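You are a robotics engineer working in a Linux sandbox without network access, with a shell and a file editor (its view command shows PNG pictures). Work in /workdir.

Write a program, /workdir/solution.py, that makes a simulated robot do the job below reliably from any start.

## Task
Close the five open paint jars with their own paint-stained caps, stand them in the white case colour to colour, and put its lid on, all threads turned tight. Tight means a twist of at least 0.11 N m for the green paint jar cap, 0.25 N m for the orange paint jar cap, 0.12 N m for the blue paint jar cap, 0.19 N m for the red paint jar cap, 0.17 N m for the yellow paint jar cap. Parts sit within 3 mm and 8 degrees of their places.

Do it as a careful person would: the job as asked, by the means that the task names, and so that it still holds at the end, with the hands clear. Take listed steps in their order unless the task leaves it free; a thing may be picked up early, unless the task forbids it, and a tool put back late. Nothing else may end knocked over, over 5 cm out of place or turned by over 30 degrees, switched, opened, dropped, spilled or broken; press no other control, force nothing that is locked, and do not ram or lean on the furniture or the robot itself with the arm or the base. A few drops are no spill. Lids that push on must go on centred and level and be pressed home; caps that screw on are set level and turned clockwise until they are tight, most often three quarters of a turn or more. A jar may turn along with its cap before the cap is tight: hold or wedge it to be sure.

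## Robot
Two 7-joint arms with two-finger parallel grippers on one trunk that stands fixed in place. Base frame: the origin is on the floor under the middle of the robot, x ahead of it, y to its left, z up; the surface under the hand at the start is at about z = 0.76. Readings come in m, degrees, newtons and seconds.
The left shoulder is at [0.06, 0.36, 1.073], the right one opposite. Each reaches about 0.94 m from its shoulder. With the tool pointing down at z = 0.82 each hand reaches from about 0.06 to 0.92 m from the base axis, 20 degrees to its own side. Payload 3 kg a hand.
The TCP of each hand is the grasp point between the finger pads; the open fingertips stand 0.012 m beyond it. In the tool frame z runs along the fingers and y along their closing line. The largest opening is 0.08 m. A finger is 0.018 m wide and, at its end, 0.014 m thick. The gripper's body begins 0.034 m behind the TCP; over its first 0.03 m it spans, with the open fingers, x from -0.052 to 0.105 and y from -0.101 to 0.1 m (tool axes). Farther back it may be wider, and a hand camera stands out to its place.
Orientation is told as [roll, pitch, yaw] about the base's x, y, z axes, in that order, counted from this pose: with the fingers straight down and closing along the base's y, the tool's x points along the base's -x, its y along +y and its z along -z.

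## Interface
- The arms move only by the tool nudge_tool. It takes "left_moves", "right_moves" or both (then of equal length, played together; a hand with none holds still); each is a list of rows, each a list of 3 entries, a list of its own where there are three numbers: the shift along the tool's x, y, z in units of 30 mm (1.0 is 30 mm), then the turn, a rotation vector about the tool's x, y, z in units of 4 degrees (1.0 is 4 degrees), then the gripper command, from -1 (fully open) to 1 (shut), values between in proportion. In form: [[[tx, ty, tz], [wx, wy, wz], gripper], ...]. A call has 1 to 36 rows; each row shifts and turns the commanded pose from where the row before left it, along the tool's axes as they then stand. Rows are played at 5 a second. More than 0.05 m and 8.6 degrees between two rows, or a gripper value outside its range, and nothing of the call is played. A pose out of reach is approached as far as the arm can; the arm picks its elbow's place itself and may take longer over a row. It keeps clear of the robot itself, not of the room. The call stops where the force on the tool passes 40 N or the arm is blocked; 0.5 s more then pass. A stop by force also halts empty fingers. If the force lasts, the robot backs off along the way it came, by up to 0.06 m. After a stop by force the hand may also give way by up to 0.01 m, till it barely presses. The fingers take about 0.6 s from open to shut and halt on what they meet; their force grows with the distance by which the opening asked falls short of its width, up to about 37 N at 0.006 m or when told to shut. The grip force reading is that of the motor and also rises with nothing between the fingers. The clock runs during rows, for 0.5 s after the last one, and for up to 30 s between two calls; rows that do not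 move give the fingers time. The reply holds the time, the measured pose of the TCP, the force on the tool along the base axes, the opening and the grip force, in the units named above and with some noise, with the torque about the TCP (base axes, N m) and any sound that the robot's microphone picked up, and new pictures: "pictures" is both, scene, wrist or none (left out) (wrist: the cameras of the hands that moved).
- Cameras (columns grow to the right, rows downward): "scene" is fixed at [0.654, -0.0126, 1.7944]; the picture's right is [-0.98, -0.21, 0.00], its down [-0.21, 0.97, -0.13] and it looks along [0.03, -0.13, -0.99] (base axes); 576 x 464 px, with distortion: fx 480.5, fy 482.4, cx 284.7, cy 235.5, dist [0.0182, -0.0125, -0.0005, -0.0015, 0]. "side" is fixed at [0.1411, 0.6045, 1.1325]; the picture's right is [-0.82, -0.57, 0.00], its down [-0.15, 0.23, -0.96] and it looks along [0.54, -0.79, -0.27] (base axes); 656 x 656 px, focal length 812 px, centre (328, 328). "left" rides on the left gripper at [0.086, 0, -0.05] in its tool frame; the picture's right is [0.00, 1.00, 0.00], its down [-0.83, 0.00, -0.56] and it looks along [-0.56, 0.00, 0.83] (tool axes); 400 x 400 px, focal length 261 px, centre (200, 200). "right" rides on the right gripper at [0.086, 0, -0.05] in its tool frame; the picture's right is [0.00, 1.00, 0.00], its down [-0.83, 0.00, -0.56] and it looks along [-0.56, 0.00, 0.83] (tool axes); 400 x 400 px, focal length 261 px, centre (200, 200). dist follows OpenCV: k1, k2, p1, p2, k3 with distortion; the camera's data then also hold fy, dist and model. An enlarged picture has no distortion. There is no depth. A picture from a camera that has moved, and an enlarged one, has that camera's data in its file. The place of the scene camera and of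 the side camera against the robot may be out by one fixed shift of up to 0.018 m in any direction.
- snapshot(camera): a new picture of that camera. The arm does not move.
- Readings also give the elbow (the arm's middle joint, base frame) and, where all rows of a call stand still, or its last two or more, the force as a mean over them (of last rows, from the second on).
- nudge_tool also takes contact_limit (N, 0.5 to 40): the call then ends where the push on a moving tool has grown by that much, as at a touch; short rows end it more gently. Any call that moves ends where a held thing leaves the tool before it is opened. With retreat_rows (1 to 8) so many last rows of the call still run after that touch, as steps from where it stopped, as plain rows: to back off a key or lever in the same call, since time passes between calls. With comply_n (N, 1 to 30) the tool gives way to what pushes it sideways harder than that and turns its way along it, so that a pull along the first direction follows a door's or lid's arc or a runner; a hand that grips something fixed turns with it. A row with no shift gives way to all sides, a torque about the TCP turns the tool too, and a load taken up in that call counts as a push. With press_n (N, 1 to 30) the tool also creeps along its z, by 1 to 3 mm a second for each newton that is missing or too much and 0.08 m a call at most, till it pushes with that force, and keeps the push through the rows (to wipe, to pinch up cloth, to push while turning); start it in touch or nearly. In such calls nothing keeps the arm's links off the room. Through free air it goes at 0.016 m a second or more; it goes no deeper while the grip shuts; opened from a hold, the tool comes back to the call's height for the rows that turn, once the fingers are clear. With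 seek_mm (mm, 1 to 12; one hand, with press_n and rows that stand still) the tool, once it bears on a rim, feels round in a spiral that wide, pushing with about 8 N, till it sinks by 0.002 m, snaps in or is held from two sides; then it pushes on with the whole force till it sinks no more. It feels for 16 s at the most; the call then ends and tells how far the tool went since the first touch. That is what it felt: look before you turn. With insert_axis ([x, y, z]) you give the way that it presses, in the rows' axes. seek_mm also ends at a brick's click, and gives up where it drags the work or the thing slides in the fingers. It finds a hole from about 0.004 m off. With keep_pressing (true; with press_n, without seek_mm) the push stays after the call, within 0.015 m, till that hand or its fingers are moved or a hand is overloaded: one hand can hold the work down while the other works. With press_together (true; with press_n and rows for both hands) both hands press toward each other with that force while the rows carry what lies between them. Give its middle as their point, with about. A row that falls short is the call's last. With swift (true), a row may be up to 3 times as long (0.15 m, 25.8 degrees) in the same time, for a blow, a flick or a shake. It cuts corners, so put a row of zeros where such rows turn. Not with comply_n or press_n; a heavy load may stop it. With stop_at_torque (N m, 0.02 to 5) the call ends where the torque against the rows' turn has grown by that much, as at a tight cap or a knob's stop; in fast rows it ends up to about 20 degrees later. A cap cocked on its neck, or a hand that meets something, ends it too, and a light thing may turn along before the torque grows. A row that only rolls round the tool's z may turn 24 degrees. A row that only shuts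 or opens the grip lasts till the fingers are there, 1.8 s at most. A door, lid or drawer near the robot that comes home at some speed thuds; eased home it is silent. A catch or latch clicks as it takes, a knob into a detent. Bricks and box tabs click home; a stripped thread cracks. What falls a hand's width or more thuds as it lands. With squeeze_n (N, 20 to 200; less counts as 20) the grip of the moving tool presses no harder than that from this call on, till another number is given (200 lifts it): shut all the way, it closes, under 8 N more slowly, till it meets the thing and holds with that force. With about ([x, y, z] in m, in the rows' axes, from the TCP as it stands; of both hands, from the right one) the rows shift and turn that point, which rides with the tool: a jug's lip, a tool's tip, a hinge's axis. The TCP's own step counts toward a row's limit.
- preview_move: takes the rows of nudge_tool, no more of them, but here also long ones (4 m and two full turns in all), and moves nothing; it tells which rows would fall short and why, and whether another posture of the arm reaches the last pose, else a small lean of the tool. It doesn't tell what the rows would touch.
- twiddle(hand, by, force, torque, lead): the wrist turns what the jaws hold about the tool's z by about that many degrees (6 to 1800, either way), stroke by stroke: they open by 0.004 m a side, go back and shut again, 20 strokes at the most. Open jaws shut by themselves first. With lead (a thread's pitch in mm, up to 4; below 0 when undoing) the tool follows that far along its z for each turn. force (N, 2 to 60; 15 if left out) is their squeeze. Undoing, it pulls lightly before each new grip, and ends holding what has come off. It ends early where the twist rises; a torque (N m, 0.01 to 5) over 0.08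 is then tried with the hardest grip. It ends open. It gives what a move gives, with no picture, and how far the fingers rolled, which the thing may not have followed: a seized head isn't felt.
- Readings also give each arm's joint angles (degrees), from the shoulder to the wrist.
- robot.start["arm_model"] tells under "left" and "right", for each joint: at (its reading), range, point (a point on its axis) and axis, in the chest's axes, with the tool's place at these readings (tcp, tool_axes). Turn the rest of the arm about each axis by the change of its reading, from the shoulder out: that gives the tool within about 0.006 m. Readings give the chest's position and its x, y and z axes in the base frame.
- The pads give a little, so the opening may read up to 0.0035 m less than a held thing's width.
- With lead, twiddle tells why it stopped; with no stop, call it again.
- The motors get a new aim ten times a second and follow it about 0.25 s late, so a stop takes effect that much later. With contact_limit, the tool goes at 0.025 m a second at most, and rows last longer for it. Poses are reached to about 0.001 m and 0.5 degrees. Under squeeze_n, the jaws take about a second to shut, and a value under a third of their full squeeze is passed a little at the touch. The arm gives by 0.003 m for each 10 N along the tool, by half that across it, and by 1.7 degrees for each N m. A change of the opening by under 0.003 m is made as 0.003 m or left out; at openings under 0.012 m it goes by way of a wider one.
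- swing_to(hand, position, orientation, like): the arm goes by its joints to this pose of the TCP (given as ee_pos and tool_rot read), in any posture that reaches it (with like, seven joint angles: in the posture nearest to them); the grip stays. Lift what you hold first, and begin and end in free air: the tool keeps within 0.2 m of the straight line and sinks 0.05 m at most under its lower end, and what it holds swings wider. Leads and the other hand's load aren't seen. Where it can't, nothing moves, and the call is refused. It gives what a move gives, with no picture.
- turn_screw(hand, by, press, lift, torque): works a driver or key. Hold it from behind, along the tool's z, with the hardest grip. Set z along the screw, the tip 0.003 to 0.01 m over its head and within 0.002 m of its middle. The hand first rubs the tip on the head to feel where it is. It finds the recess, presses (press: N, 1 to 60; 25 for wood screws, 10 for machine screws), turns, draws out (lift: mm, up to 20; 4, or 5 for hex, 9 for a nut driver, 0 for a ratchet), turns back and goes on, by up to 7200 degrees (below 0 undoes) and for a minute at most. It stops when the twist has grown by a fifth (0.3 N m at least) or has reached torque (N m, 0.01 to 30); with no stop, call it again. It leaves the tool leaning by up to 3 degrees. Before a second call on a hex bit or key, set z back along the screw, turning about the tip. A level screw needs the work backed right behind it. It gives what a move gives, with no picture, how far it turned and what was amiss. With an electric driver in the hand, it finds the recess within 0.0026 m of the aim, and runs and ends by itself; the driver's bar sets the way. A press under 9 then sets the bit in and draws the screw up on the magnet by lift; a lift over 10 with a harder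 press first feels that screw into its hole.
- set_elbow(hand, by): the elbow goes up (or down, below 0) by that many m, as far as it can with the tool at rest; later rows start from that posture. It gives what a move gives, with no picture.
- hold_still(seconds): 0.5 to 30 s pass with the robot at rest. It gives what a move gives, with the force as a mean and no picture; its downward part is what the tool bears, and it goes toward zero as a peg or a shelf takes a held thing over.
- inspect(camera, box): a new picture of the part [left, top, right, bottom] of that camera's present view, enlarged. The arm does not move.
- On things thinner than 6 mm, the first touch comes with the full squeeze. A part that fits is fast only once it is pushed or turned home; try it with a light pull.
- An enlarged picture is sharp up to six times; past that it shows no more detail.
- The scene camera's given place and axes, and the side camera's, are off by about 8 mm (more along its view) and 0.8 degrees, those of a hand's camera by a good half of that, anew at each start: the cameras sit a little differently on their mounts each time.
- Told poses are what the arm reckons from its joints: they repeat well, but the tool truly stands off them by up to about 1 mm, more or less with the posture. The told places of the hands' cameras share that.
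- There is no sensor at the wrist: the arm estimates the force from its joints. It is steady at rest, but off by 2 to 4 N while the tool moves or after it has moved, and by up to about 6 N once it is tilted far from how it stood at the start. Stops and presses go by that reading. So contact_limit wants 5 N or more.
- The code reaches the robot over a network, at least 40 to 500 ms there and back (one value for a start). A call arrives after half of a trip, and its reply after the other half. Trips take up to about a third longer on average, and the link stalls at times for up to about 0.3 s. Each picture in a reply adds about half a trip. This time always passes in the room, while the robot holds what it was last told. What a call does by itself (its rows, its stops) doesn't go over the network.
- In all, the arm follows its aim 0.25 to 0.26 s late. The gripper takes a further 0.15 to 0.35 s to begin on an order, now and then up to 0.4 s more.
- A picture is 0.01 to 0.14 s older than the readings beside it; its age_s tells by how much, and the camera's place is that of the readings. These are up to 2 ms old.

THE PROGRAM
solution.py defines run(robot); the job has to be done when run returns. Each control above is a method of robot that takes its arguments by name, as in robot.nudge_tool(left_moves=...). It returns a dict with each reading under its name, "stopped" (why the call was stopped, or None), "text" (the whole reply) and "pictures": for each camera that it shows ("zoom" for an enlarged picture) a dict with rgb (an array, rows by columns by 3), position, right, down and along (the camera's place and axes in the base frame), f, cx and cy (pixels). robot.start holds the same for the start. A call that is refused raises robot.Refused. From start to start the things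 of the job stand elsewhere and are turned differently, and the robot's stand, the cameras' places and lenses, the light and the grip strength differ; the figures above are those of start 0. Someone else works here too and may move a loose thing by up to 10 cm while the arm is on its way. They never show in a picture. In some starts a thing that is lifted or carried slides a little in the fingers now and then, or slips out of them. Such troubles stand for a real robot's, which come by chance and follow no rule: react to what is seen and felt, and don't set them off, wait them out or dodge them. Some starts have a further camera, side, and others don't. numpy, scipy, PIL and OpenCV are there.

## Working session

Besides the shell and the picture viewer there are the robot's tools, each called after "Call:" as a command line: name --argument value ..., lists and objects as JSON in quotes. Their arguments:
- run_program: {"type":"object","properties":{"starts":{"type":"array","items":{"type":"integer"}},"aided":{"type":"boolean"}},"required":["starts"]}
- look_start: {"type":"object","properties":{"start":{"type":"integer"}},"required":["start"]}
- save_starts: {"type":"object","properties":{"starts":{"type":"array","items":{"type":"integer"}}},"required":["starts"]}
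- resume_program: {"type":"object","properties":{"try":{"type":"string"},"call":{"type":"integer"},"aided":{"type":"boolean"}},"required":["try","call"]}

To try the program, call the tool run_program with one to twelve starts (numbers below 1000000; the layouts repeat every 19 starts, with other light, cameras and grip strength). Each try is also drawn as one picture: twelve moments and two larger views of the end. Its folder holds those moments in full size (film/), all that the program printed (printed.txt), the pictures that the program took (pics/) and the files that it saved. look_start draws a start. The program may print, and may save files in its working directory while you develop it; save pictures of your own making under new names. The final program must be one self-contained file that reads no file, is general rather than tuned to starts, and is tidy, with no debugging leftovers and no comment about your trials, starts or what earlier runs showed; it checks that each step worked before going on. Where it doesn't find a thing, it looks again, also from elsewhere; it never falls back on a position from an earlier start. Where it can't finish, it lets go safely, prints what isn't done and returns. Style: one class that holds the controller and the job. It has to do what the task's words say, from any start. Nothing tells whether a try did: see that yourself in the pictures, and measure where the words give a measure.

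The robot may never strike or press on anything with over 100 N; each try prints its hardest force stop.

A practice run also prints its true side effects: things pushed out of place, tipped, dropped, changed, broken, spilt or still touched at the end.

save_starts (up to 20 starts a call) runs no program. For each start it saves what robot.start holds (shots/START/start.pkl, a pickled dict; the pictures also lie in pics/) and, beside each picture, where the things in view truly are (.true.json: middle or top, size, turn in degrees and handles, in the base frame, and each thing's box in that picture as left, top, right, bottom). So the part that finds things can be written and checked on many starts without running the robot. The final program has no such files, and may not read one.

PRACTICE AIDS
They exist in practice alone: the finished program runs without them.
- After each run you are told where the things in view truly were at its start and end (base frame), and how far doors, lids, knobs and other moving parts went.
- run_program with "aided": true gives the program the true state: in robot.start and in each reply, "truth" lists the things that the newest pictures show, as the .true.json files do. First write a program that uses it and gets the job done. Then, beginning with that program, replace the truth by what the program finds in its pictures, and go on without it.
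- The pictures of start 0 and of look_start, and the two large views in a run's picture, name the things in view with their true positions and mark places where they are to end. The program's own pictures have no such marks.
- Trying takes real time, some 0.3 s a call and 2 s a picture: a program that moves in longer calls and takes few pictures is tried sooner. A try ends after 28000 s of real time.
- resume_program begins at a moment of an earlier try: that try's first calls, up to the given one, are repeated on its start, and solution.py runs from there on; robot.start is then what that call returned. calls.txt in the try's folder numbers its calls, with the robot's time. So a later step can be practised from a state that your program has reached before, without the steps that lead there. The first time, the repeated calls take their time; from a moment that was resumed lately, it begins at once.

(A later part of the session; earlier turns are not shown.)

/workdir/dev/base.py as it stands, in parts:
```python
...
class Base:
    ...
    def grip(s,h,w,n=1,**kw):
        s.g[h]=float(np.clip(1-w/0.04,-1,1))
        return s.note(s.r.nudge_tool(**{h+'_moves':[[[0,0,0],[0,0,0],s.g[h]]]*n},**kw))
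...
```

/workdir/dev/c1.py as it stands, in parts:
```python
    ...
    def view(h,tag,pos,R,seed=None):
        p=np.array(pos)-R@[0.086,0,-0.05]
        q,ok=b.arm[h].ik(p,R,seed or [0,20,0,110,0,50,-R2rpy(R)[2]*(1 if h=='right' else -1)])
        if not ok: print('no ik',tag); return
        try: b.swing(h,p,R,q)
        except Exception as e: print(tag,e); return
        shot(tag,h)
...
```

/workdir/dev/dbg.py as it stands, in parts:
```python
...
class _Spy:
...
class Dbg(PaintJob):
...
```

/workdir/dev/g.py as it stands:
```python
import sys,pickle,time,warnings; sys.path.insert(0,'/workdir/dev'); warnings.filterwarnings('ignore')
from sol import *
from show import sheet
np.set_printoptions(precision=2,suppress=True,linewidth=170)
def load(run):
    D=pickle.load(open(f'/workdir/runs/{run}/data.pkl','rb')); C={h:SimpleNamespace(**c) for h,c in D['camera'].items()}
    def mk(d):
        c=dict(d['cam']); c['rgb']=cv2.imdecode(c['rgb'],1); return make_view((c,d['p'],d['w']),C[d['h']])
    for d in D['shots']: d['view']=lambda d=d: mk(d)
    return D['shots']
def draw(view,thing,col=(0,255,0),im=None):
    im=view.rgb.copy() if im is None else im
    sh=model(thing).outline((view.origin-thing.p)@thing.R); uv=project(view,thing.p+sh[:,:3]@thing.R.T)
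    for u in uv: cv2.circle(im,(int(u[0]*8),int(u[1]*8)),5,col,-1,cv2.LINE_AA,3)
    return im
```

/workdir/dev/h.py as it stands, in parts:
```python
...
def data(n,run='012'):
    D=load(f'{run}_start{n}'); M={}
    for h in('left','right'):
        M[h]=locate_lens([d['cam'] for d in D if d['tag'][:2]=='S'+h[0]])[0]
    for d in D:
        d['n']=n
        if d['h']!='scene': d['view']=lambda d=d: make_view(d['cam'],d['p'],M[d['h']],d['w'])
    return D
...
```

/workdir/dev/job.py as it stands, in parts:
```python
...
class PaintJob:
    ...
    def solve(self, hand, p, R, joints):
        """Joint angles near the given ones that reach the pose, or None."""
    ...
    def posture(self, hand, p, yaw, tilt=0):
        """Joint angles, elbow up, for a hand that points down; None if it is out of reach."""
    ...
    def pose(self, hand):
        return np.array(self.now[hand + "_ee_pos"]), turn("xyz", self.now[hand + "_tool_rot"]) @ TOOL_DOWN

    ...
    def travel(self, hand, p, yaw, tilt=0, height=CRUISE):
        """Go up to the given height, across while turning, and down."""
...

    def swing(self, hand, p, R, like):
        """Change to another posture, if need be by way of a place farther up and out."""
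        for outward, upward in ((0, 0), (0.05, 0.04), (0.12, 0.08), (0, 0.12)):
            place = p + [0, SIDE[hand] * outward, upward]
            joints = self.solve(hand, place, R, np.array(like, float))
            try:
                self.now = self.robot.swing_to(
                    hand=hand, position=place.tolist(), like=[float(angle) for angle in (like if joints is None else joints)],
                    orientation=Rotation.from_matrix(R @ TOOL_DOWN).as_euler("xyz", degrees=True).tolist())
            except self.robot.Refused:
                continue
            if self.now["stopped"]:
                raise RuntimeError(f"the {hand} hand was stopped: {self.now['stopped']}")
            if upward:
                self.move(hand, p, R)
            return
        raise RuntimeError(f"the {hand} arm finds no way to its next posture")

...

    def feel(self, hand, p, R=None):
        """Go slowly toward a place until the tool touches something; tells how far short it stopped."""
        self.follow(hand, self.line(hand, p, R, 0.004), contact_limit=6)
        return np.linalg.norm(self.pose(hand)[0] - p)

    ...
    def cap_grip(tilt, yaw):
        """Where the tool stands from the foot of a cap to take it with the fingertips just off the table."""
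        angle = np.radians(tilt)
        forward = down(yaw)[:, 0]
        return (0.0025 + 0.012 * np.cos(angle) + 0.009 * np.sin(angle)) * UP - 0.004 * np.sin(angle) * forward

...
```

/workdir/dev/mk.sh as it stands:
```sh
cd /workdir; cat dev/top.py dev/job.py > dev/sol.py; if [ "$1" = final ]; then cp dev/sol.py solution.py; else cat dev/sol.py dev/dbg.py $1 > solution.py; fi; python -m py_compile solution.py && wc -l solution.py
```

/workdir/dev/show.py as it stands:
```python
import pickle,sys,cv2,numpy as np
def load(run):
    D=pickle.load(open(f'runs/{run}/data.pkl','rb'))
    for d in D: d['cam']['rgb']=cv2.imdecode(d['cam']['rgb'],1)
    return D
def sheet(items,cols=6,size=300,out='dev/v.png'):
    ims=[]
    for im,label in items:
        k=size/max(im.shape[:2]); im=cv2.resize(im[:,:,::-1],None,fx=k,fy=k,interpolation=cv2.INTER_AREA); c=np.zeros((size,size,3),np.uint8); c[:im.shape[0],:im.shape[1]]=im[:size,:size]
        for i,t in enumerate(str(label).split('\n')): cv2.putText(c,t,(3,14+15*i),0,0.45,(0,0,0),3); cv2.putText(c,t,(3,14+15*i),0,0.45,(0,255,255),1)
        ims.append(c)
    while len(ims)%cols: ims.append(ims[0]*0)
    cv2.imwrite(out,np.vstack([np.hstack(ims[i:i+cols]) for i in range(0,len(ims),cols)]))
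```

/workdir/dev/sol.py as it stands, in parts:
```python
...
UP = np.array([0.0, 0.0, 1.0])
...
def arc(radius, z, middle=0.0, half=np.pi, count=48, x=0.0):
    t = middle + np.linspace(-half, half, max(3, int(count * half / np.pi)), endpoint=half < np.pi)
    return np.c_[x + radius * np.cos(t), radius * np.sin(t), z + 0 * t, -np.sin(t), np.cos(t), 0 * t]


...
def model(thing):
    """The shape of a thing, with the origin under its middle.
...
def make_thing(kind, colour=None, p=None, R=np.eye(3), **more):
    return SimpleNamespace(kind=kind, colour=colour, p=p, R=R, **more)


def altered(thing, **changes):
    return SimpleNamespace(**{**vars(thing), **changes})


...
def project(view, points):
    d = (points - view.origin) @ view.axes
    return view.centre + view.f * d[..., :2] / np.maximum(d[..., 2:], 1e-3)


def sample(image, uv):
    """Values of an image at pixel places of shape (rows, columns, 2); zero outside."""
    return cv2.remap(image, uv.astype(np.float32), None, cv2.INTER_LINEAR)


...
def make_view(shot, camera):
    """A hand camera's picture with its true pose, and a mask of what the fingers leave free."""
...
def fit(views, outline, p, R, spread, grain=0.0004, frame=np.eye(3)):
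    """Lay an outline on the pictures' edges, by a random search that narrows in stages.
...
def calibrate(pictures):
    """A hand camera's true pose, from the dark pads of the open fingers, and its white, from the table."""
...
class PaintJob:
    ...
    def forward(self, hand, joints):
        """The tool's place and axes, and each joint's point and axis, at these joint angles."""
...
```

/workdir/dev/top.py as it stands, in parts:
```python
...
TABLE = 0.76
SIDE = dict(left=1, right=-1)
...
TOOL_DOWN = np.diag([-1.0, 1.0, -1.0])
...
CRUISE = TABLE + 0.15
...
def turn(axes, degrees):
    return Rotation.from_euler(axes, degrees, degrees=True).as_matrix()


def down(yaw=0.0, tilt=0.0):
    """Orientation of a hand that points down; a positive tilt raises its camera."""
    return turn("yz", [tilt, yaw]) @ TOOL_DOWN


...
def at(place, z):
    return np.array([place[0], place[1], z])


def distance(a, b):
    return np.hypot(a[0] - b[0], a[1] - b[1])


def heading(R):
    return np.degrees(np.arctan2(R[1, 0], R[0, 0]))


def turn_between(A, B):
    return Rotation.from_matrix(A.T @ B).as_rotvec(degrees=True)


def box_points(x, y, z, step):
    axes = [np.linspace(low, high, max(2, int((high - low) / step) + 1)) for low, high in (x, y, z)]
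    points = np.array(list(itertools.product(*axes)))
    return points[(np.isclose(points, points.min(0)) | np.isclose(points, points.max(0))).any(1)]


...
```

Call:
resume_program --try "014_start3" --call 152 --aided true

```text
start 3: the program ran to its end; ended at 192 s after 0 calls; force stops 0; side effects: jar blue/cap is still touched; picture: runs/016_start3/film.png
truly, at the start (base frame, m): paint case middle [0.47, -0.033, 0.769], turned -83.0 degrees; red paint jar middle [0.565, 0.014, 0.779], turned -90.0 degrees; orange paint jar middle [0.565, -0.122, 0.779], turned -90.0 degrees; yellow paint jar middle [0.565, 0.082, 0.779], turned -90.0 degrees; green paint jar middle [0.565, 0.15, 0.779], turned -90.0 degrees; blue paint jar middle [0.567, -0.074, 0.779], turned -84.0 degrees; paint case lid middle [0.46, 0.206, 0.782], turned -61.0 degrees; red paint jar cap middle [0.758, -0.252, 0.766], turned -90.0 degrees; orange paint jar cap middle [0.784, -0.202, 0.766], turned -90.0 degrees; yellow paint jar cap middle [0.758, -0.185, 0.766], turned -90.0 degrees; green paint jar cap middle [0.788, -0.233, 0.766], turned -90.0 degrees; blue paint jar cap middle [0.833, -0.206, 0.766], turned -84.0 degrees; glue gun trigger middle [0.601, -0.282, 0.78], slid to -0.0 (shut 0.0, open 0.014); glue gun middle [0.616, -0.266, 0.782], turned 7.0 degrees; glue gun stand middle [0.68, -0.285, 0.79], turned to 0.0 degrees (shut 0.0, open 80.0); clay saucer middle [0.701, -0.306, 0.767], turned -90.0 degrees
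truly, at the end (base frame, m): paint case middle [0.47, -0.033, 0.769], turned -83.0 degrees; red paint jar middle [0.565, 0.014, 0.779], turned -90.0 degrees; orange paint jar middle [0.565, -0.122, 0.779], turned -90.0 degrees; yellow paint jar middle [0.565, 0.082, 0.779], turned -90.0 degrees; green paint jar middle [0.565, 0.15, 0.779], turned -90.0 degrees; blue paint jar middle [0.567, -0.074, 0.779], turned -84.0 degrees; paint case lid middle [0.46, 0.206, 0.782], turned -61.0 degrees; red paint jar cap middle [0.758, -0.252, 0.766], turned -90.0 degrees; orange paint jar cap middle [0.784, -0.202, 0.766], turned -90.0 degrees; yellow paint jar cap middle [0.758, -0.185, 0.766], turned -90.0 degrees; green paint jar cap middle [0.788, -0.233, 0.766], turned -90.0 degrees; blue paint jar cap middle [0.42, -0.135, 0.922], turned -44.0 degrees; sponge middle [0.51, 0.39, 0.776]; glue gun trigger middle [0.601, -0.282, 0.78], slid to -0.0 (shut 0.0, open 0.014); glue gun middle [0.616, -0.266, 0.782], turned 7.0 degrees; toy wheel middle [0.684, -0.088, 0.763], turned -90.0 degrees
truly, parts that move: glue gun trigger slides from 0 (shut) to 14 (open) mm: -0 at the start, -0 to -0 on the way, -0 at the end; glue gun stand turns from 0 (shut) to 80 (open) degrees: 0 at the start, 0 to 0 on the way, 0 at the end; steel box lid turns from 0 (shut) to 105 (open) degrees: -0 at the start, -0 to -0 on the way, -0 at the end; rear axle turns from 0 (shut) to 360 (open) degrees: 0 at the start, 0 to 0 on the way, 0 at the end
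left [4.4, -30.0, -4.8, 162.8, -3.3, 46.9, 2.4] [0.4    0.3604 0.9801] (np.float64(-0.09999999999999076), np.float64(-0.2)) [-0.026, 0.373, 1.3881]
right [-81.8, 17.7, 111.3, 149.4, -26.0, 40.7, -39.5] [ 0.4205 -0.1348  0.9304] (np.float64(90.39842919649612), np.float64(0.30000411230698004)) [0.1458, -0.416, 1.3832]
```

```bash
cd /workdir; python - <<'E'
import re
s=open('dev/job.py').read()
a=s.index('    def swing(self, hand, p, R, like):'); b=s.index('    def feel(self')
s=s[:a]+'''    def try_swing(self, hand, p, R, like):
        """Go to a pose by the joints, in the posture nearest to `like`; tells whether the arm found a way."""
        joints = self.solve(hand, p, R, np.array(like, float))
        try:
            self.now = self.robot.swing_to(hand=hand, position=p.tolist(), orientation=told_angles(R),
                                           like=[float(angle) for angle in (like if joints is None else joints)])
        except self.robot.Refused:
            return False
        if self.now["stopped"]:
            raise RuntimeError(f"the {hand} hand was stopped: {self.now['stopped']}")
        return True

    def swing(self, hand, p, R, like):
        """Change to another posture, if need be by way of an upright one farther up and out."""
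        for outward, upward in ((0, 0.02), (0.1, 0.06), (0.2, 0.12)):
            if self.try_swing(hand, p, R, like):
                return
            via, yaw = at([0.46, SIDE[hand] * (0.14 + outward)], CRUISE + 0.03 + upward), -60 * SIDE[hand]
            self.try_swing(hand, via, down(yaw), self.posture(hand, via, yaw))
        if not self.try_swing(hand, p, R, like):
            raise RuntimeError(f"the {hand} arm finds no way to its next posture")

    def swing_upright(self, hand, p, yaw):
        self.swing(hand, p, down(yaw), self.posture(hand, p, yaw))

    def park(self, hand):
        p, yaw = np.array([0.42, 0.36 * SIDE[hand], TABLE + 0.22]), 0 if hand == "left" else 70
        if self.pose(hand)[1][2, 2] > -0.6:
            self.swing_upright(hand, p, yaw)
        elif distance(self.pose(hand)[0], p) > 0.05:
            self.travel(hand, p, yaw, height=CRUISE + 0.02)

'''+s[b:]
open('dev/job.py','w').write(s)
s=open('dev/top.py').read()
s=s.replace('''def box_points(''','''def told_angles(R):
    """Roll, pitch and yaw of a tool's axes, the way the robot counts them."""
    R = R @ TOOL_DOWN
    yaw = heading(R) if np.hypot(R[0, 0], R[1, 0]) > 1e-6 else 0.0
    R = turn("z", -yaw) @ R
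    return np.r_[np.degrees([np.arctan2(-R[1, 2], R[1, 1]), np.arctan2(-R[2, 0], R[0, 0])]), yaw].tolist()


def box_points(''',1)
open('dev/top.py','w').write(s)
E
cat > dev/x2.py <<'E'

def run(robot):
    j = _job[0] = Dbg(_Spy(robot)); j.grip['right'] = 1.0
    tilt = 0; station = np.array([0.37, -0.015, TABLE]); top = -j.cap_grip(tilt, 90) @ down(90, tilt)
    R = turn('x', 90) @ down(90, tilt); p = station + [0, 0.006, 0.185] - R @ top
    j.swing('right', p, R, [20, 5, 10, 158, 112, 60, -160])
    print(j.robot.n, j.now['right_joint angles'], j.pose('right')[0] - p, turn_between(R, j.pose('right')[1]))
E
sh dev/mk.sh dev/x2.py; cd dev; python - <<'E'
from g import *
for R in list(Rotation.random(200,random_state=1).as_matrix())+[turn('x',90)@down(90,0),turn('xy',[-90,-90])@TOOL_DOWN,down(170,20)]:
    assert np.allclose(turn('xyz',told_angles(R))@TOOL_DOWN,R,atol=1e-6)
print('ok')
E
```

```text
1249 solution.py
ok
```

Call:
resume_program --try "014_start3" --call 152 --aided true

```text
start 3: the program crashed; ended at 193 s after 7 calls; force stops 0; side effects: jar blue/cap is still touched; picture: runs/017_start3/film.png
truly, at the start (base frame, m): paint case middle [0.47, -0.033, 0.769], turned -83.0 degrees; red paint jar middle [0.565, 0.014, 0.779], turned -90.0 degrees; orange paint jar middle [0.565, -0.122, 0.779], turned -90.0 degrees; yellow paint jar middle [0.565, 0.082, 0.779], turned -90.0 degrees; green paint jar middle [0.565, 0.15, 0.779], turned -90.0 degrees; blue paint jar middle [0.567, -0.074, 0.779], turned -84.0 degrees; paint case lid middle [0.46, 0.206, 0.782], turned -61.0 degrees; red paint jar cap middle [0.758, -0.252, 0.766], turned -90.0 degrees; orange paint jar cap middle [0.784, -0.202, 0.766], turned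 -90.0 degrees; yellow paint jar cap middle [0.758, -0.185, 0.766], turned -90.0 degrees; green paint jar cap middle [0.788, -0.233, 0.766], turned -90.0 degrees; blue paint jar cap middle [0.833, -0.206, 0.766], turned -84.0 degrees; glue gun trigger middle [0.601, -0.282, 0.78], slid to -0.0 (shut 0.0, open 0.014); glue gun middle [0.616, -0.266, 0.782], turned 7.0 degrees; glue gun stand middle [0.68, -0.285, 0.79], turned to 0.0 degrees (shut 0.0, open 80.0); clay saucer middle [0.701, -0.306, 0.767], turned -90.0 degrees
truly, at the end (base frame, m): paint case middle [0.47, -0.033, 0.769], turned -83.0 degrees; red paint jar middle [0.565, 0.014, 0.779], turned -90.0 degrees; orange paint jar middle [0.565, -0.122, 0.779], turned -90.0 degrees; yellow paint jar middle [0.565, 0.082, 0.779], turned -90.0 degrees; green paint jar middle [0.565, 0.15, 0.779], turned -90.0 degrees; blue paint jar middle [0.567, -0.074, 0.779], turned -84.0 degrees; paint case lid middle [0.46, 0.206, 0.782], turned -61.0 degrees; red paint jar cap middle [0.758, -0.252, 0.766], turned -90.0 degrees; orange paint jar cap middle [0.784, -0.202, 0.766], turned -90.0 degrees; yellow paint jar cap middle [0.758, -0.185, 0.766], turned -90.0 degrees; green paint jar cap middle [0.788, -0.233, 0.766], turned -90.0 degrees; blue paint jar cap middle [0.42, -0.135, 0.922], turned -44.0 degrees; sponge middle [0.51, 0.39, 0.776]; glue gun trigger middle [0.601, -0.282, 0.78], slid to -0.0 (shut 0.0, open 0.014); glue gun middle [0.616, -0.266, 0.782], turned 7.0 degrees; sanding block middle [0.515, 0.57, 0.775], turned -96.0 degrees
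truly, parts that move: glue gun trigger slides from 0 (shut) to 14 (open) mm: -0 at the start, -0 to -0 on the way, -0 at the end; glue gun stand turns from 0 (shut) to 80 (open) degrees: 0 at the start, 0 to 0 on the way, 0 at the end
Traceback (most recent call last):
  File "solution.py", line 1248, in run
    j.swing('right', p, R, [20, 5, 10, 158, 112, 60, -160])
    ~~~~~~~^^^^^^^^^^^^^^^^^^^^^^^^^^^^^^^^^^^^^^^^^^^^^^^^
  File "solution.py", line 588, in swing
    raise RuntimeError(f"the {hand} arm finds no way to its next posture")
RuntimeError: the right arm finds no way to its next posture
```

```bash
cd /workdir; cat > dev/x2.py <<'E'

def run(robot):
    j = _job[0] = Dbg(_Spy(robot)); j.grip['right'] = 1.0
    tilt = 0; station = np.array([0.37, -0.015, TABLE]); top = -j.cap_grip(tilt, 90) @ down(90, tilt)
    R = turn('x', 90) @ down(90, tilt); p = station + [0, 0.006, 0.185] - R @ top
    def sw(name, p, R, like=None):
        kw = {} if like is None else dict(like=[float(a) for a in like])
        try: j.now = robot.swing_to(hand='right', position=p.tolist(), orientation=told_angles(R), **kw); print(name, 'ok', j.now['right_joint angles'], j.now['text'][:0]); return True
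        except robot.Refused as e: print(name, 'refused', e); return False
    p0, R0 = j.pose('right'); q0 = np.array(j.now['right_joint angles'])
    can = j.posture('right', p0, 90); print('canonical', can.round())
    for t in np.linspace(0, 1, 6): print(t, j.forward('right', q0 + t * (can - q0))[0].round(3), end='; ')
    print()
    sw('same/like now', p0 + 0.01 * UP, R0, q0)
    sw('same/canon', p0 + 0.01 * UP, R0, can)
    sw('same/half', p0 + 0.01 * UP, R0, j.solve('right', p0 + 0.01 * UP, R0, (can + q0) / 2))
    sw('same/canon', p0 + 0.01 * UP, R0, can)
    j.now = robot.set_elbow(hand='right', by=0.1); print('elbow', j.now['right_joint angles'], j.now['right_elbow'])
    if sw('offer', p, R, j.solve('right', p, R, np.array([20, 5, 10, 158, 112, 60, -160.]))): return
    sw('offer/any', p, R)
E
sh dev/mk.sh dev/x2.py
```

```text
1262 solution.py
```

Call:
resume_program --try "014_start3" --call 152

```text
start 3: the program ran to its end; ended at 206 s after 6 calls; force stops 0; side effects: jar blue/cap is still touched; picture: runs/018_start3/film.png
truly, at the start (base frame, m): paint case middle [0.47, -0.033, 0.769], turned -83.0 degrees; red paint jar middle [0.565, 0.014, 0.779], turned -90.0 degrees; orange paint jar middle [0.565, -0.122, 0.779], turned -90.0 degrees; yellow paint jar middle [0.565, 0.082, 0.779], turned -90.0 degrees; green paint jar middle [0.565, 0.15, 0.779], turned -90.0 degrees; blue paint jar middle [0.567, -0.074, 0.779], turned -84.0 degrees; paint case lid middle [0.46, 0.206, 0.782], turned -61.0 degrees; red paint jar cap middle [0.758, -0.252, 0.766], turned -90.0 degrees; orange paint jar cap middle [0.784, -0.202, 0.766], turned -90.0 degrees; yellow paint jar cap middle [0.758, -0.185, 0.766], turned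 -90.0 degrees; green paint jar cap middle [0.788, -0.233, 0.766], turned -90.0 degrees; blue paint jar cap middle [0.833, -0.206, 0.766], turned -84.0 degrees; glue gun trigger middle [0.601, -0.282, 0.78], slid to -0.0 (shut 0.0, open 0.014); glue gun middle [0.616, -0.266, 0.782], turned 7.0 degrees; glue gun stand middle [0.68, -0.285, 0.79], turned to 0.0 degrees (shut 0.0, open 80.0); clay saucer middle [0.701, -0.306, 0.767], turned -90.0 degrees
truly, at the end (base frame, m): paint case middle [0.47, -0.033, 0.769], turned -83.0 degrees; red paint jar middle [0.565, 0.014, 0.779], turned -90.0 degrees; orange paint jar middle [0.565, -0.122, 0.779], turned -90.0 degrees; yellow paint jar middle [0.565, 0.082, 0.779], turned -90.0 degrees; green paint jar middle [0.565, 0.15, 0.779], turned -90.0 degrees; blue paint jar middle [0.567, -0.074, 0.779], turned -84.0 degrees; paint case lid middle [0.46, 0.206, 0.782], turned -61.0 degrees; red paint jar cap middle [0.758, -0.252, 0.766], turned -90.0 degrees; orange paint jar cap middle [0.784, -0.202, 0.766], turned -90.0 degrees; yellow paint jar cap middle [0.758, -0.185, 0.766], turned -90.0 degrees; green paint jar cap middle [0.788, -0.233, 0.766], turned -90.0 degrees; blue paint jar cap middle [0.37, -0.015, 0.945], turned -1.0 degrees; sponge middle [0.51, 0.39, 0.776]; sanding block middle [0.515, 0.57, 0.775], turned -96.0 degrees; wooden plaque middle [0.63, 0.395, 0.766], turned -86.0 degrees; toy wheel middle [0.684, -0.088, 0.763], turned -90.0 degrees
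truly, parts that move: glue gun trigger slides from 0 (shut) to 14 (open) mm: -0 at the start, -0 to -0 on the way, -0 at the end; glue gun stand turns from 0 (shut) to 80 (open) degrees: 0 at the start, 0 to 0 on the way, 0 at the end
canonical [ 32.  -7.   0. 151.   0.  37. -58.]
0.0 [ 0.42  -0.135  0.93 ]; 0.2 [ 0.4   -0.142  0.881]; 0.4 [ 0.394 -0.154  0.859]; 0.6000000000000001 [ 0.402 -0.159  0.866]; 0.8 [ 0.414 -0.153  0.894]; 1.0 [ 0.42  -0.135  0.93 ]; 
same/like now ok [-81.3, 21.2, 111.1, 148.7, -29.5, 43.6, -36.8] 
same/canon ok [31.2, -8.5, 0.8, 150.0, 0.3, 38.7, -59.0] 
same/half ok [-21.1, -14.3, 54.7, 149.7, 18.1, 40.1, -71.8] 
same/canon ok [31.3, -8.5, 0.7, 150.1, 0.2, 38.7, -58.7] 
elbow [31.2, -8.6, 0.8, 150.1, 0.2, 38.7, -58.7] [0.0889, -0.3409, 1.3979]
offer ok [15.4, 8.0, 8.8, 155.3, 112.9, 82.0, -165.3]
```

```bash
cd /workdir; python - <<'E'
s=open('dev/job.py').read()
a=s.index('    def try_swing(self'); b=s.index('    def swing_upright(self')
s=s[:a]+'''    def try_swing(self, hand, p, R, joints):
        """Go to a pose by the joints, in the posture nearest to these; tells whether the arm found a way."""
        try:
            self.now = self.robot.swing_to(hand=hand, position=p.tolist(), orientation=told_angles(R), like=joints.tolist())
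        except self.robot.Refused:
            return False
        if self.now["stopped"]:
            raise RuntimeError(f"the {hand} hand was stopped: {self.now['stopped']}")
        return True

    def swing(self, hand, p, R, like):
        """Change to another posture; where the arm finds no way at once, in shorter legs."""
        goal = self.solve(hand, p, R, np.array(like, float))
        goal = np.array(like, float) if goal is None else goal
        for legs in (1, 2, 4):
            start, joints = self.pose(hand)[0], np.array(self.now[hand + "_joint angles"])
            for t in np.arange(1, legs) / legs:
                between = joints + t * (goal - joints)
                self.try_swing(hand, start + t * (p - start) + 0.03 * UP, self.forward(hand, between)[1], between)
            if self.try_swing(hand, p, R, goal):
                return
        raise RuntimeError(f"the {hand} arm finds no way to its next posture")

'''+s[b:]
open('dev/job.py','w').write(s)
E
cat > dev/x2.py <<'E'

def run(robot):
    j = _job[0] = Dbg(_Spy(robot)); j.grip['right'] = 1.0
    tilt = 0; station = np.array([0.37, -0.015, TABLE]); top = -j.cap_grip(tilt, 90) @ down(90, tilt)
    R = turn('x', 90) @ down(90, tilt); p = station + [0, 0.006, 0.185] - R @ top
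    j.swing('right', p, R, [20, 5, 10, 158, 112, 60, -160])
    print(j.robot.n, j.now['right_joint angles'], j.pose('right')[0] - p, turn_between(R, j.pose('right')[1]))
E
sh dev/mk.sh dev/x2.py; cd dev; python - <<'E'
from g import *
seen=set()
for d in load('014_start9'):
    k=d['tag'][:26]; v=d['view']()
    if (k,v.f>300) not in seen: seen.add((k,v.f>300)); print(k,v.rgb.shape,round(v.f),round(v.origin[2]-TABLE,3))
E
cat h.py; ls /workdir/runs | tr '\n' ' '
```

```text
1250 solution.py
sweep<survey<survey<_run_c (400, 400, 3) 261 0.373
sweep<survey<survey<_run_c (400, 400, 3) 688 0.373
study<plan_cap<plan_cap<cl (400, 400, 3) 261 0.206
measure<measure<hover<take (400, 400, 3) 613 0.135
sweep<search<refind<close_ (400, 400, 3) 261 0.353
sweep<search<refind<close_ (400, 400, 3) 666 0.353
measure_aloft<turn_over<cl (400, 400, 3) 762 0.159
measure<measure<hover<scre (400, 400, 3) 632 0.125
measure_aloft<check_load<s (400, 400, 3) 491 0.125
measure_aloft<check_load<t (400, 400, 3) 436 0.194
read_wells<stow_jars<_run_ (400, 400, 3) 361 0.219
measure<measure<hover<stow (400, 400, 3) 752 0.145
stow<stow_jars<_run_code<_ (400, 400, 3) 581 0.134
import sys,pickle,time; sys.path.insert(0,'dev')
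from vis import *
from show import load,sheet
np.set_printoptions(precision=2,suppress=True,linewidth=170)
def data(n,run='012'):
    D=load(f'{run}_start{n}'); M={}
    for h in('left','right'):
        M[h]=locate_lens([d['cam'] for d in D if d['tag'][:2]=='S'+h[0]])[0]
    for d in D:
        d['n']=n
        if d['h']!='scene': d['view']=lambda d=d: make_view(d['cam'],d['p'],M[d['h']],d['w'])
    return D
def draw(view,outline,p,R,col=(0,255,0),im=None):
    im=view.rgb.copy() if im is None else im
    sh=outline((view.origin-p)@R); uv=project(view,p+sh[:,:3]@R.T)
    for u in uv: cv2.circle(im,(int(u[0]*8),int(u[1]*8)),max(8,int(im.shape[0]/35)),col,-1,cv2.LINE_AA,3)
    return im
def supp(view,shape,p,R=np.eye(3),sig=1.2):
    P=p+shape[:,:3]@R.T; uv=project(view,P); al=project(view,P+1e-4*shape[:,3:]@R.T)-uv; a=2*np.arctan2(al[:,1],al[:,0])
    return (sample(edges(view,sig),uv[None])[0]*-np.c_[np.cos(a),np.sin(a)]).sum()/max(1,sample(view.valid,uv[None]).sum())
002_start0 003_start0 004_start1 005_start1 006_start1 007_start1 008_start1 009_start1 010_start1 011_start21 011_start23 011_start24 011_start27 011_start31 011_start33 011_start37 011_start38 012_start0 012_start1 012_start2 012_start3 012_start4 012_start5 012_start6 012_start7 012_start8 012_start9 013_start0 014_start3 014_start4 014_start9 015_start3 016_start3 017_start3 018_start3 
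```

Call:
resume_program --try "014_start3" --call 152

```text
start 3: the program ran to its end; ended at 197 s after 3 calls; force stops 0; side effects: jar blue/cap is still touched; picture: runs/019_start3/film.png
truly, at the start (base frame, m): paint case middle [0.47, -0.033, 0.769], turned -83.0 degrees; red paint jar middle [0.565, 0.014, 0.779], turned -90.0 degrees; orange paint jar middle [0.565, -0.122, 0.779], turned -90.0 degrees; yellow paint jar middle [0.565, 0.082, 0.779], turned -90.0 degrees; green paint jar middle [0.565, 0.15, 0.779], turned -90.0 degrees; blue paint jar middle [0.567, -0.074, 0.779], turned -84.0 degrees; paint case lid middle [0.46, 0.206, 0.782], turned -61.0 degrees; red paint jar cap middle [0.758, -0.252, 0.766], turned -90.0 degrees; orange paint jar cap middle [0.784, -0.202, 0.766], turned -90.0 degrees; yellow paint jar cap middle [0.758, -0.185, 0.766], turned -90.0 degrees; green paint jar cap middle [0.788, -0.233, 0.766], turned -90.0 degrees; blue paint jar cap middle [0.833, -0.206, 0.766], turned -84.0 degrees; glue gun trigger middle [0.601, -0.282, 0.78], slid to -0.0 (shut 0.0, open 0.014); glue gun middle [0.616, -0.266, 0.782], turned 7.0 degrees; glue gun stand middle [0.68, -0.285, 0.79], turned to 0.0 degrees (shut 0.0, open 80.0); clay saucer middle [0.701, -0.306, 0.767], turned -90.0 degrees
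truly, at the end (base frame, m): paint case middle [0.47, -0.033, 0.769], turned -83.0 degrees; red paint jar middle [0.565, 0.014, 0.779], turned -90.0 degrees; orange paint jar middle [0.565, -0.122, 0.779], turned -90.0 degrees; yellow paint jar middle [0.565, 0.082, 0.779], turned -90.0 degrees; green paint jar middle [0.565, 0.15, 0.779], turned -90.0 degrees; blue paint jar middle [0.567, -0.074, 0.779], turned -84.0 degrees; paint case lid middle [0.46, 0.206, 0.782], turned -61.0 degrees; red paint jar cap middle [0.758, -0.252, 0.766], turned -90.0 degrees; orange paint jar cap middle [0.784, -0.202, 0.766], turned -90.0 degrees; yellow paint jar cap middle [0.758, -0.185, 0.766], turned -90.0 degrees; green paint jar cap middle [0.788, -0.233, 0.766], turned -90.0 degrees; blue paint jar cap middle [0.37, -0.015, 0.946], turned 0.0 degrees; sponge middle [0.51, 0.39, 0.776]; sanding block middle [0.515, 0.57, 0.775], turned -96.0 degrees; wooden plaque middle [0.63, 0.395, 0.766], turned -86.0 degrees; toy wheel middle [0.684, -0.088, 0.763], turned -90.0 degrees
truly, parts that move: glue gun trigger slides from 0 (shut) to 14 (open) mm: -0 at the start, -0 to -0 on the way, -0 at the end; glue gun stand turns from 0 (shut) to 80 (open) degrees: 0 at the start, 0 to 0 on the way, 0 at the end
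3 [14.7, 8.2, 9.4, 155.2, 112.9, 82.2, -165.2] [ 0.0004 -0.0001  0.0005] [ 0.1 -0.  -0. ]
```

```bash
cd /workdir/dev; cat >> g.py <<'E'
def old(n):
    D=pickle.load(open(f'/workdir/runs/012_start{n}/data.pkl','rb'))
    for d in D: d['cam']['rgb']=cv2.imdecode(d['cam']['rgb'],1)
    C={h:calibrate([d['cam'] for d in D if d['tag'][:2]=='S'+h[0]]) for h in SIDE}
    D=[d for d in D if d['h']!='scene']
    for d in D: d['view']=lambda d=d: make_view((d['cam'],d['p'],d['w']),C[d['h']])
    return D
E
python - <<'E'
from g import *
from collections import Counter
D=old(1); print(Counter(d['tag'] for d in D)); 
for d in D:
    if d['col']==D[40]['col']: v=d['view'](); print(d['tag'],d['col'],round(v.f),round(v.origin[2]-TABLE,3),end=' | ')
E
```

```text
Counter({'cap_up': 5, 'up_gripped': 5, 'up_station': 5, 'offered': 5, 'left_cap': 5, 'cap_set': 5, 'cap_down': 5, 'down_gripped': 5, 'jar': 5, 'down_overjar': 5, 'jar_gripped': 5, 'jar_station': 5, 'jar_side': 5, 'tight': 5, 'jar_home': 5, 'closed': 5, 'well': 5, 'jar_well': 5, 'stowed': 5, 'Sl0': 1, 'Sl1': 1, 'Sl2': 1, 'Sr0': 1, 'Sr1': 1, 'Sr2': 1, 'Sr3': 1, 'C0': 1, 'Cz0': 1, 'C1': 1, 'Cz1': 1, 'C2': 1, 'Cz2': 1, 'C4': 1, 'Cz4': 1, 'lid_side': 1, 'lid_over': 1, 'lid_near': 1, 'lid_gripped': 1, 'lid_carried': 1, 'lid_on': 1, 'lid_on_side': 1})
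cap_up green 772 0.114 | up_gripped green 550 0.075 | up_station green 550 0.085 | offered green 616 0.16 | left_cap green 550 0.083 | cap_set green 713 0.118 | cap_down green 644 0.098 | down_gripped green 550 0.058 | jar green 673 0.13 | down_overjar green 550 0.13 | jar_gripped green 454 0.083 | jar_station green 454 0.189 | jar_side green 546 0.032 | tight green 398 0.032 | jar_home green 454 0.102 | closed green 698 0.124 | well green 261 0.15 | jar_well green 454 0.15 | stowed green 261 0.154 | 
```

```bash
cd /workdir/dev; cat > u4.py <<'E'
from g import *
import sol
K={'cap_up':('cap, mouth up',' paint jar cap'),'cap_down':('cap',' paint jar cap'),'jar':('open jar',' paint jar'),'closed':('closed jar',' paint jar')}
def plain(view,thing):
    sh=model(thing); pts=thing.p+np.vstack([arc(r*sh.radius,sh.height,count=32)[:,:3] for r in (0.2,0.35,0.5,0.6,0.7,0.8)])
    uv=project(view,pts)[None]; ok=sample(view.valid,uv)[0]>0.99
    rgb=np.log(sample(view.rgb,uv)[0][ok]+25.); d=np.linalg.norm(rgb-np.median(rgb,0),axis=1)
    return np.percentile(d,80)
res={}
for n in range(10):
  for d in old(n):
    if d['tag'] in K:
        v=d['view'](); kind,suf=K[d['tag']]; P=at(d['T'][d['col']+suf]['centre'],TABLE)
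        for k,_ in K.values():
            th=make_thing(k,d['col']); sh=model(th); best=None
            top=P+model(make_thing(kind,d['col'])).height*UP; ray=top-v.origin; q=at(v.origin+ray*(TABLE+sh.height-v.origin[2])/ray[2],TABLE)
            p,R,s=fit([v],sh.outline,q,np.eye(3),[.003,.003,0,0,0,0]); x=altered(th,p=p)
            res.setdefault((kind,k),[]).append((s,plain(v,x)))
for k,r in res.items():
    r=np.array(r); print(k,len(r),'sup',np.percentile(r[:,0],[0,10,50,90,100]),'plain',np.percentile(r[:,1],[0,10,50,90,100]))
E
time python u4.py
```

```text
('cap, mouth up', 'cap, mouth up') 48 sup [0.72 0.76 0.83 0.9  0.92] plain [0.31 0.44 0.89 1.48 1.59]
('cap, mouth up', 'cap') 48 sup [0.75 0.81 0.88 0.93 0.97] plain [0.31 0.43 0.87 1.48 1.67]
('cap, mouth up', 'open jar') 48 sup [0.36 0.47 0.54 0.7  0.76] plain [0.54 0.62 0.91 1.39 1.56]
('cap, mouth up', 'closed jar') 48 sup [0.14 0.18 0.29 0.55 0.59] plain [0.94 1.03 1.36 1.9  2.15]
('cap', 'cap, mouth up') 46 sup [0.51 0.55 0.63 0.67 0.68] plain [0.05 0.06 0.08 0.1  0.12]
('cap', 'cap') 46 sup [0.73 0.79 0.85 0.9  0.93] plain [0.05 0.06 0.07 0.1  0.13]
('cap', 'open jar') 46 sup [0.22 0.24 0.27 0.32 0.35] plain [0.14 0.15 0.18 0.69 0.84]
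('cap', 'closed jar') 46 sup [0.13 0.14 0.16 0.18 0.21] plain [0.13 0.16 0.23 0.97 1.06]
('open jar', 'cap, mouth up') 46 sup [0.5  0.54 0.57 0.61 0.67] plain [0.36 0.44 0.54 0.63 0.69]
('open jar', 'cap') 46 sup [0.52 0.54 0.6  0.65 0.68] plain [0.32 0.43 0.53 0.64 0.9 ]
('open jar', 'open jar') 46 sup [0.68 0.73 0.77 0.81 0.83] plain [0.61 0.69 0.8  0.93 1.  ]
('open jar', 'closed jar') 46 sup [0.34 0.37 0.41 0.46 0.48] plain [0.77 0.93 1.48 1.82 1.96]
('closed jar', 'cap, mouth up') 45 sup [0.14 0.15 0.18 0.21 0.24] plain [0.04 0.04 0.08 0.12 0.15]
('closed jar', 'cap') 45 sup [0.15 0.18 0.21 0.32 0.35] plain [0.04 0.04 0.09 0.13 0.14]
('closed jar', 'open jar') 45 sup [0.2  0.25 0.28 0.32 0.35] plain [0.04 0.07 0.1  0.14 0.15]
('closed jar', 'closed jar') 45 sup [0.6  0.66 0.74 0.79 0.82] plain [0.04 0.07 0.11 0.15 0.17]
real	0m29.485s
user	0m54.353s
sys	0m0.587s
```

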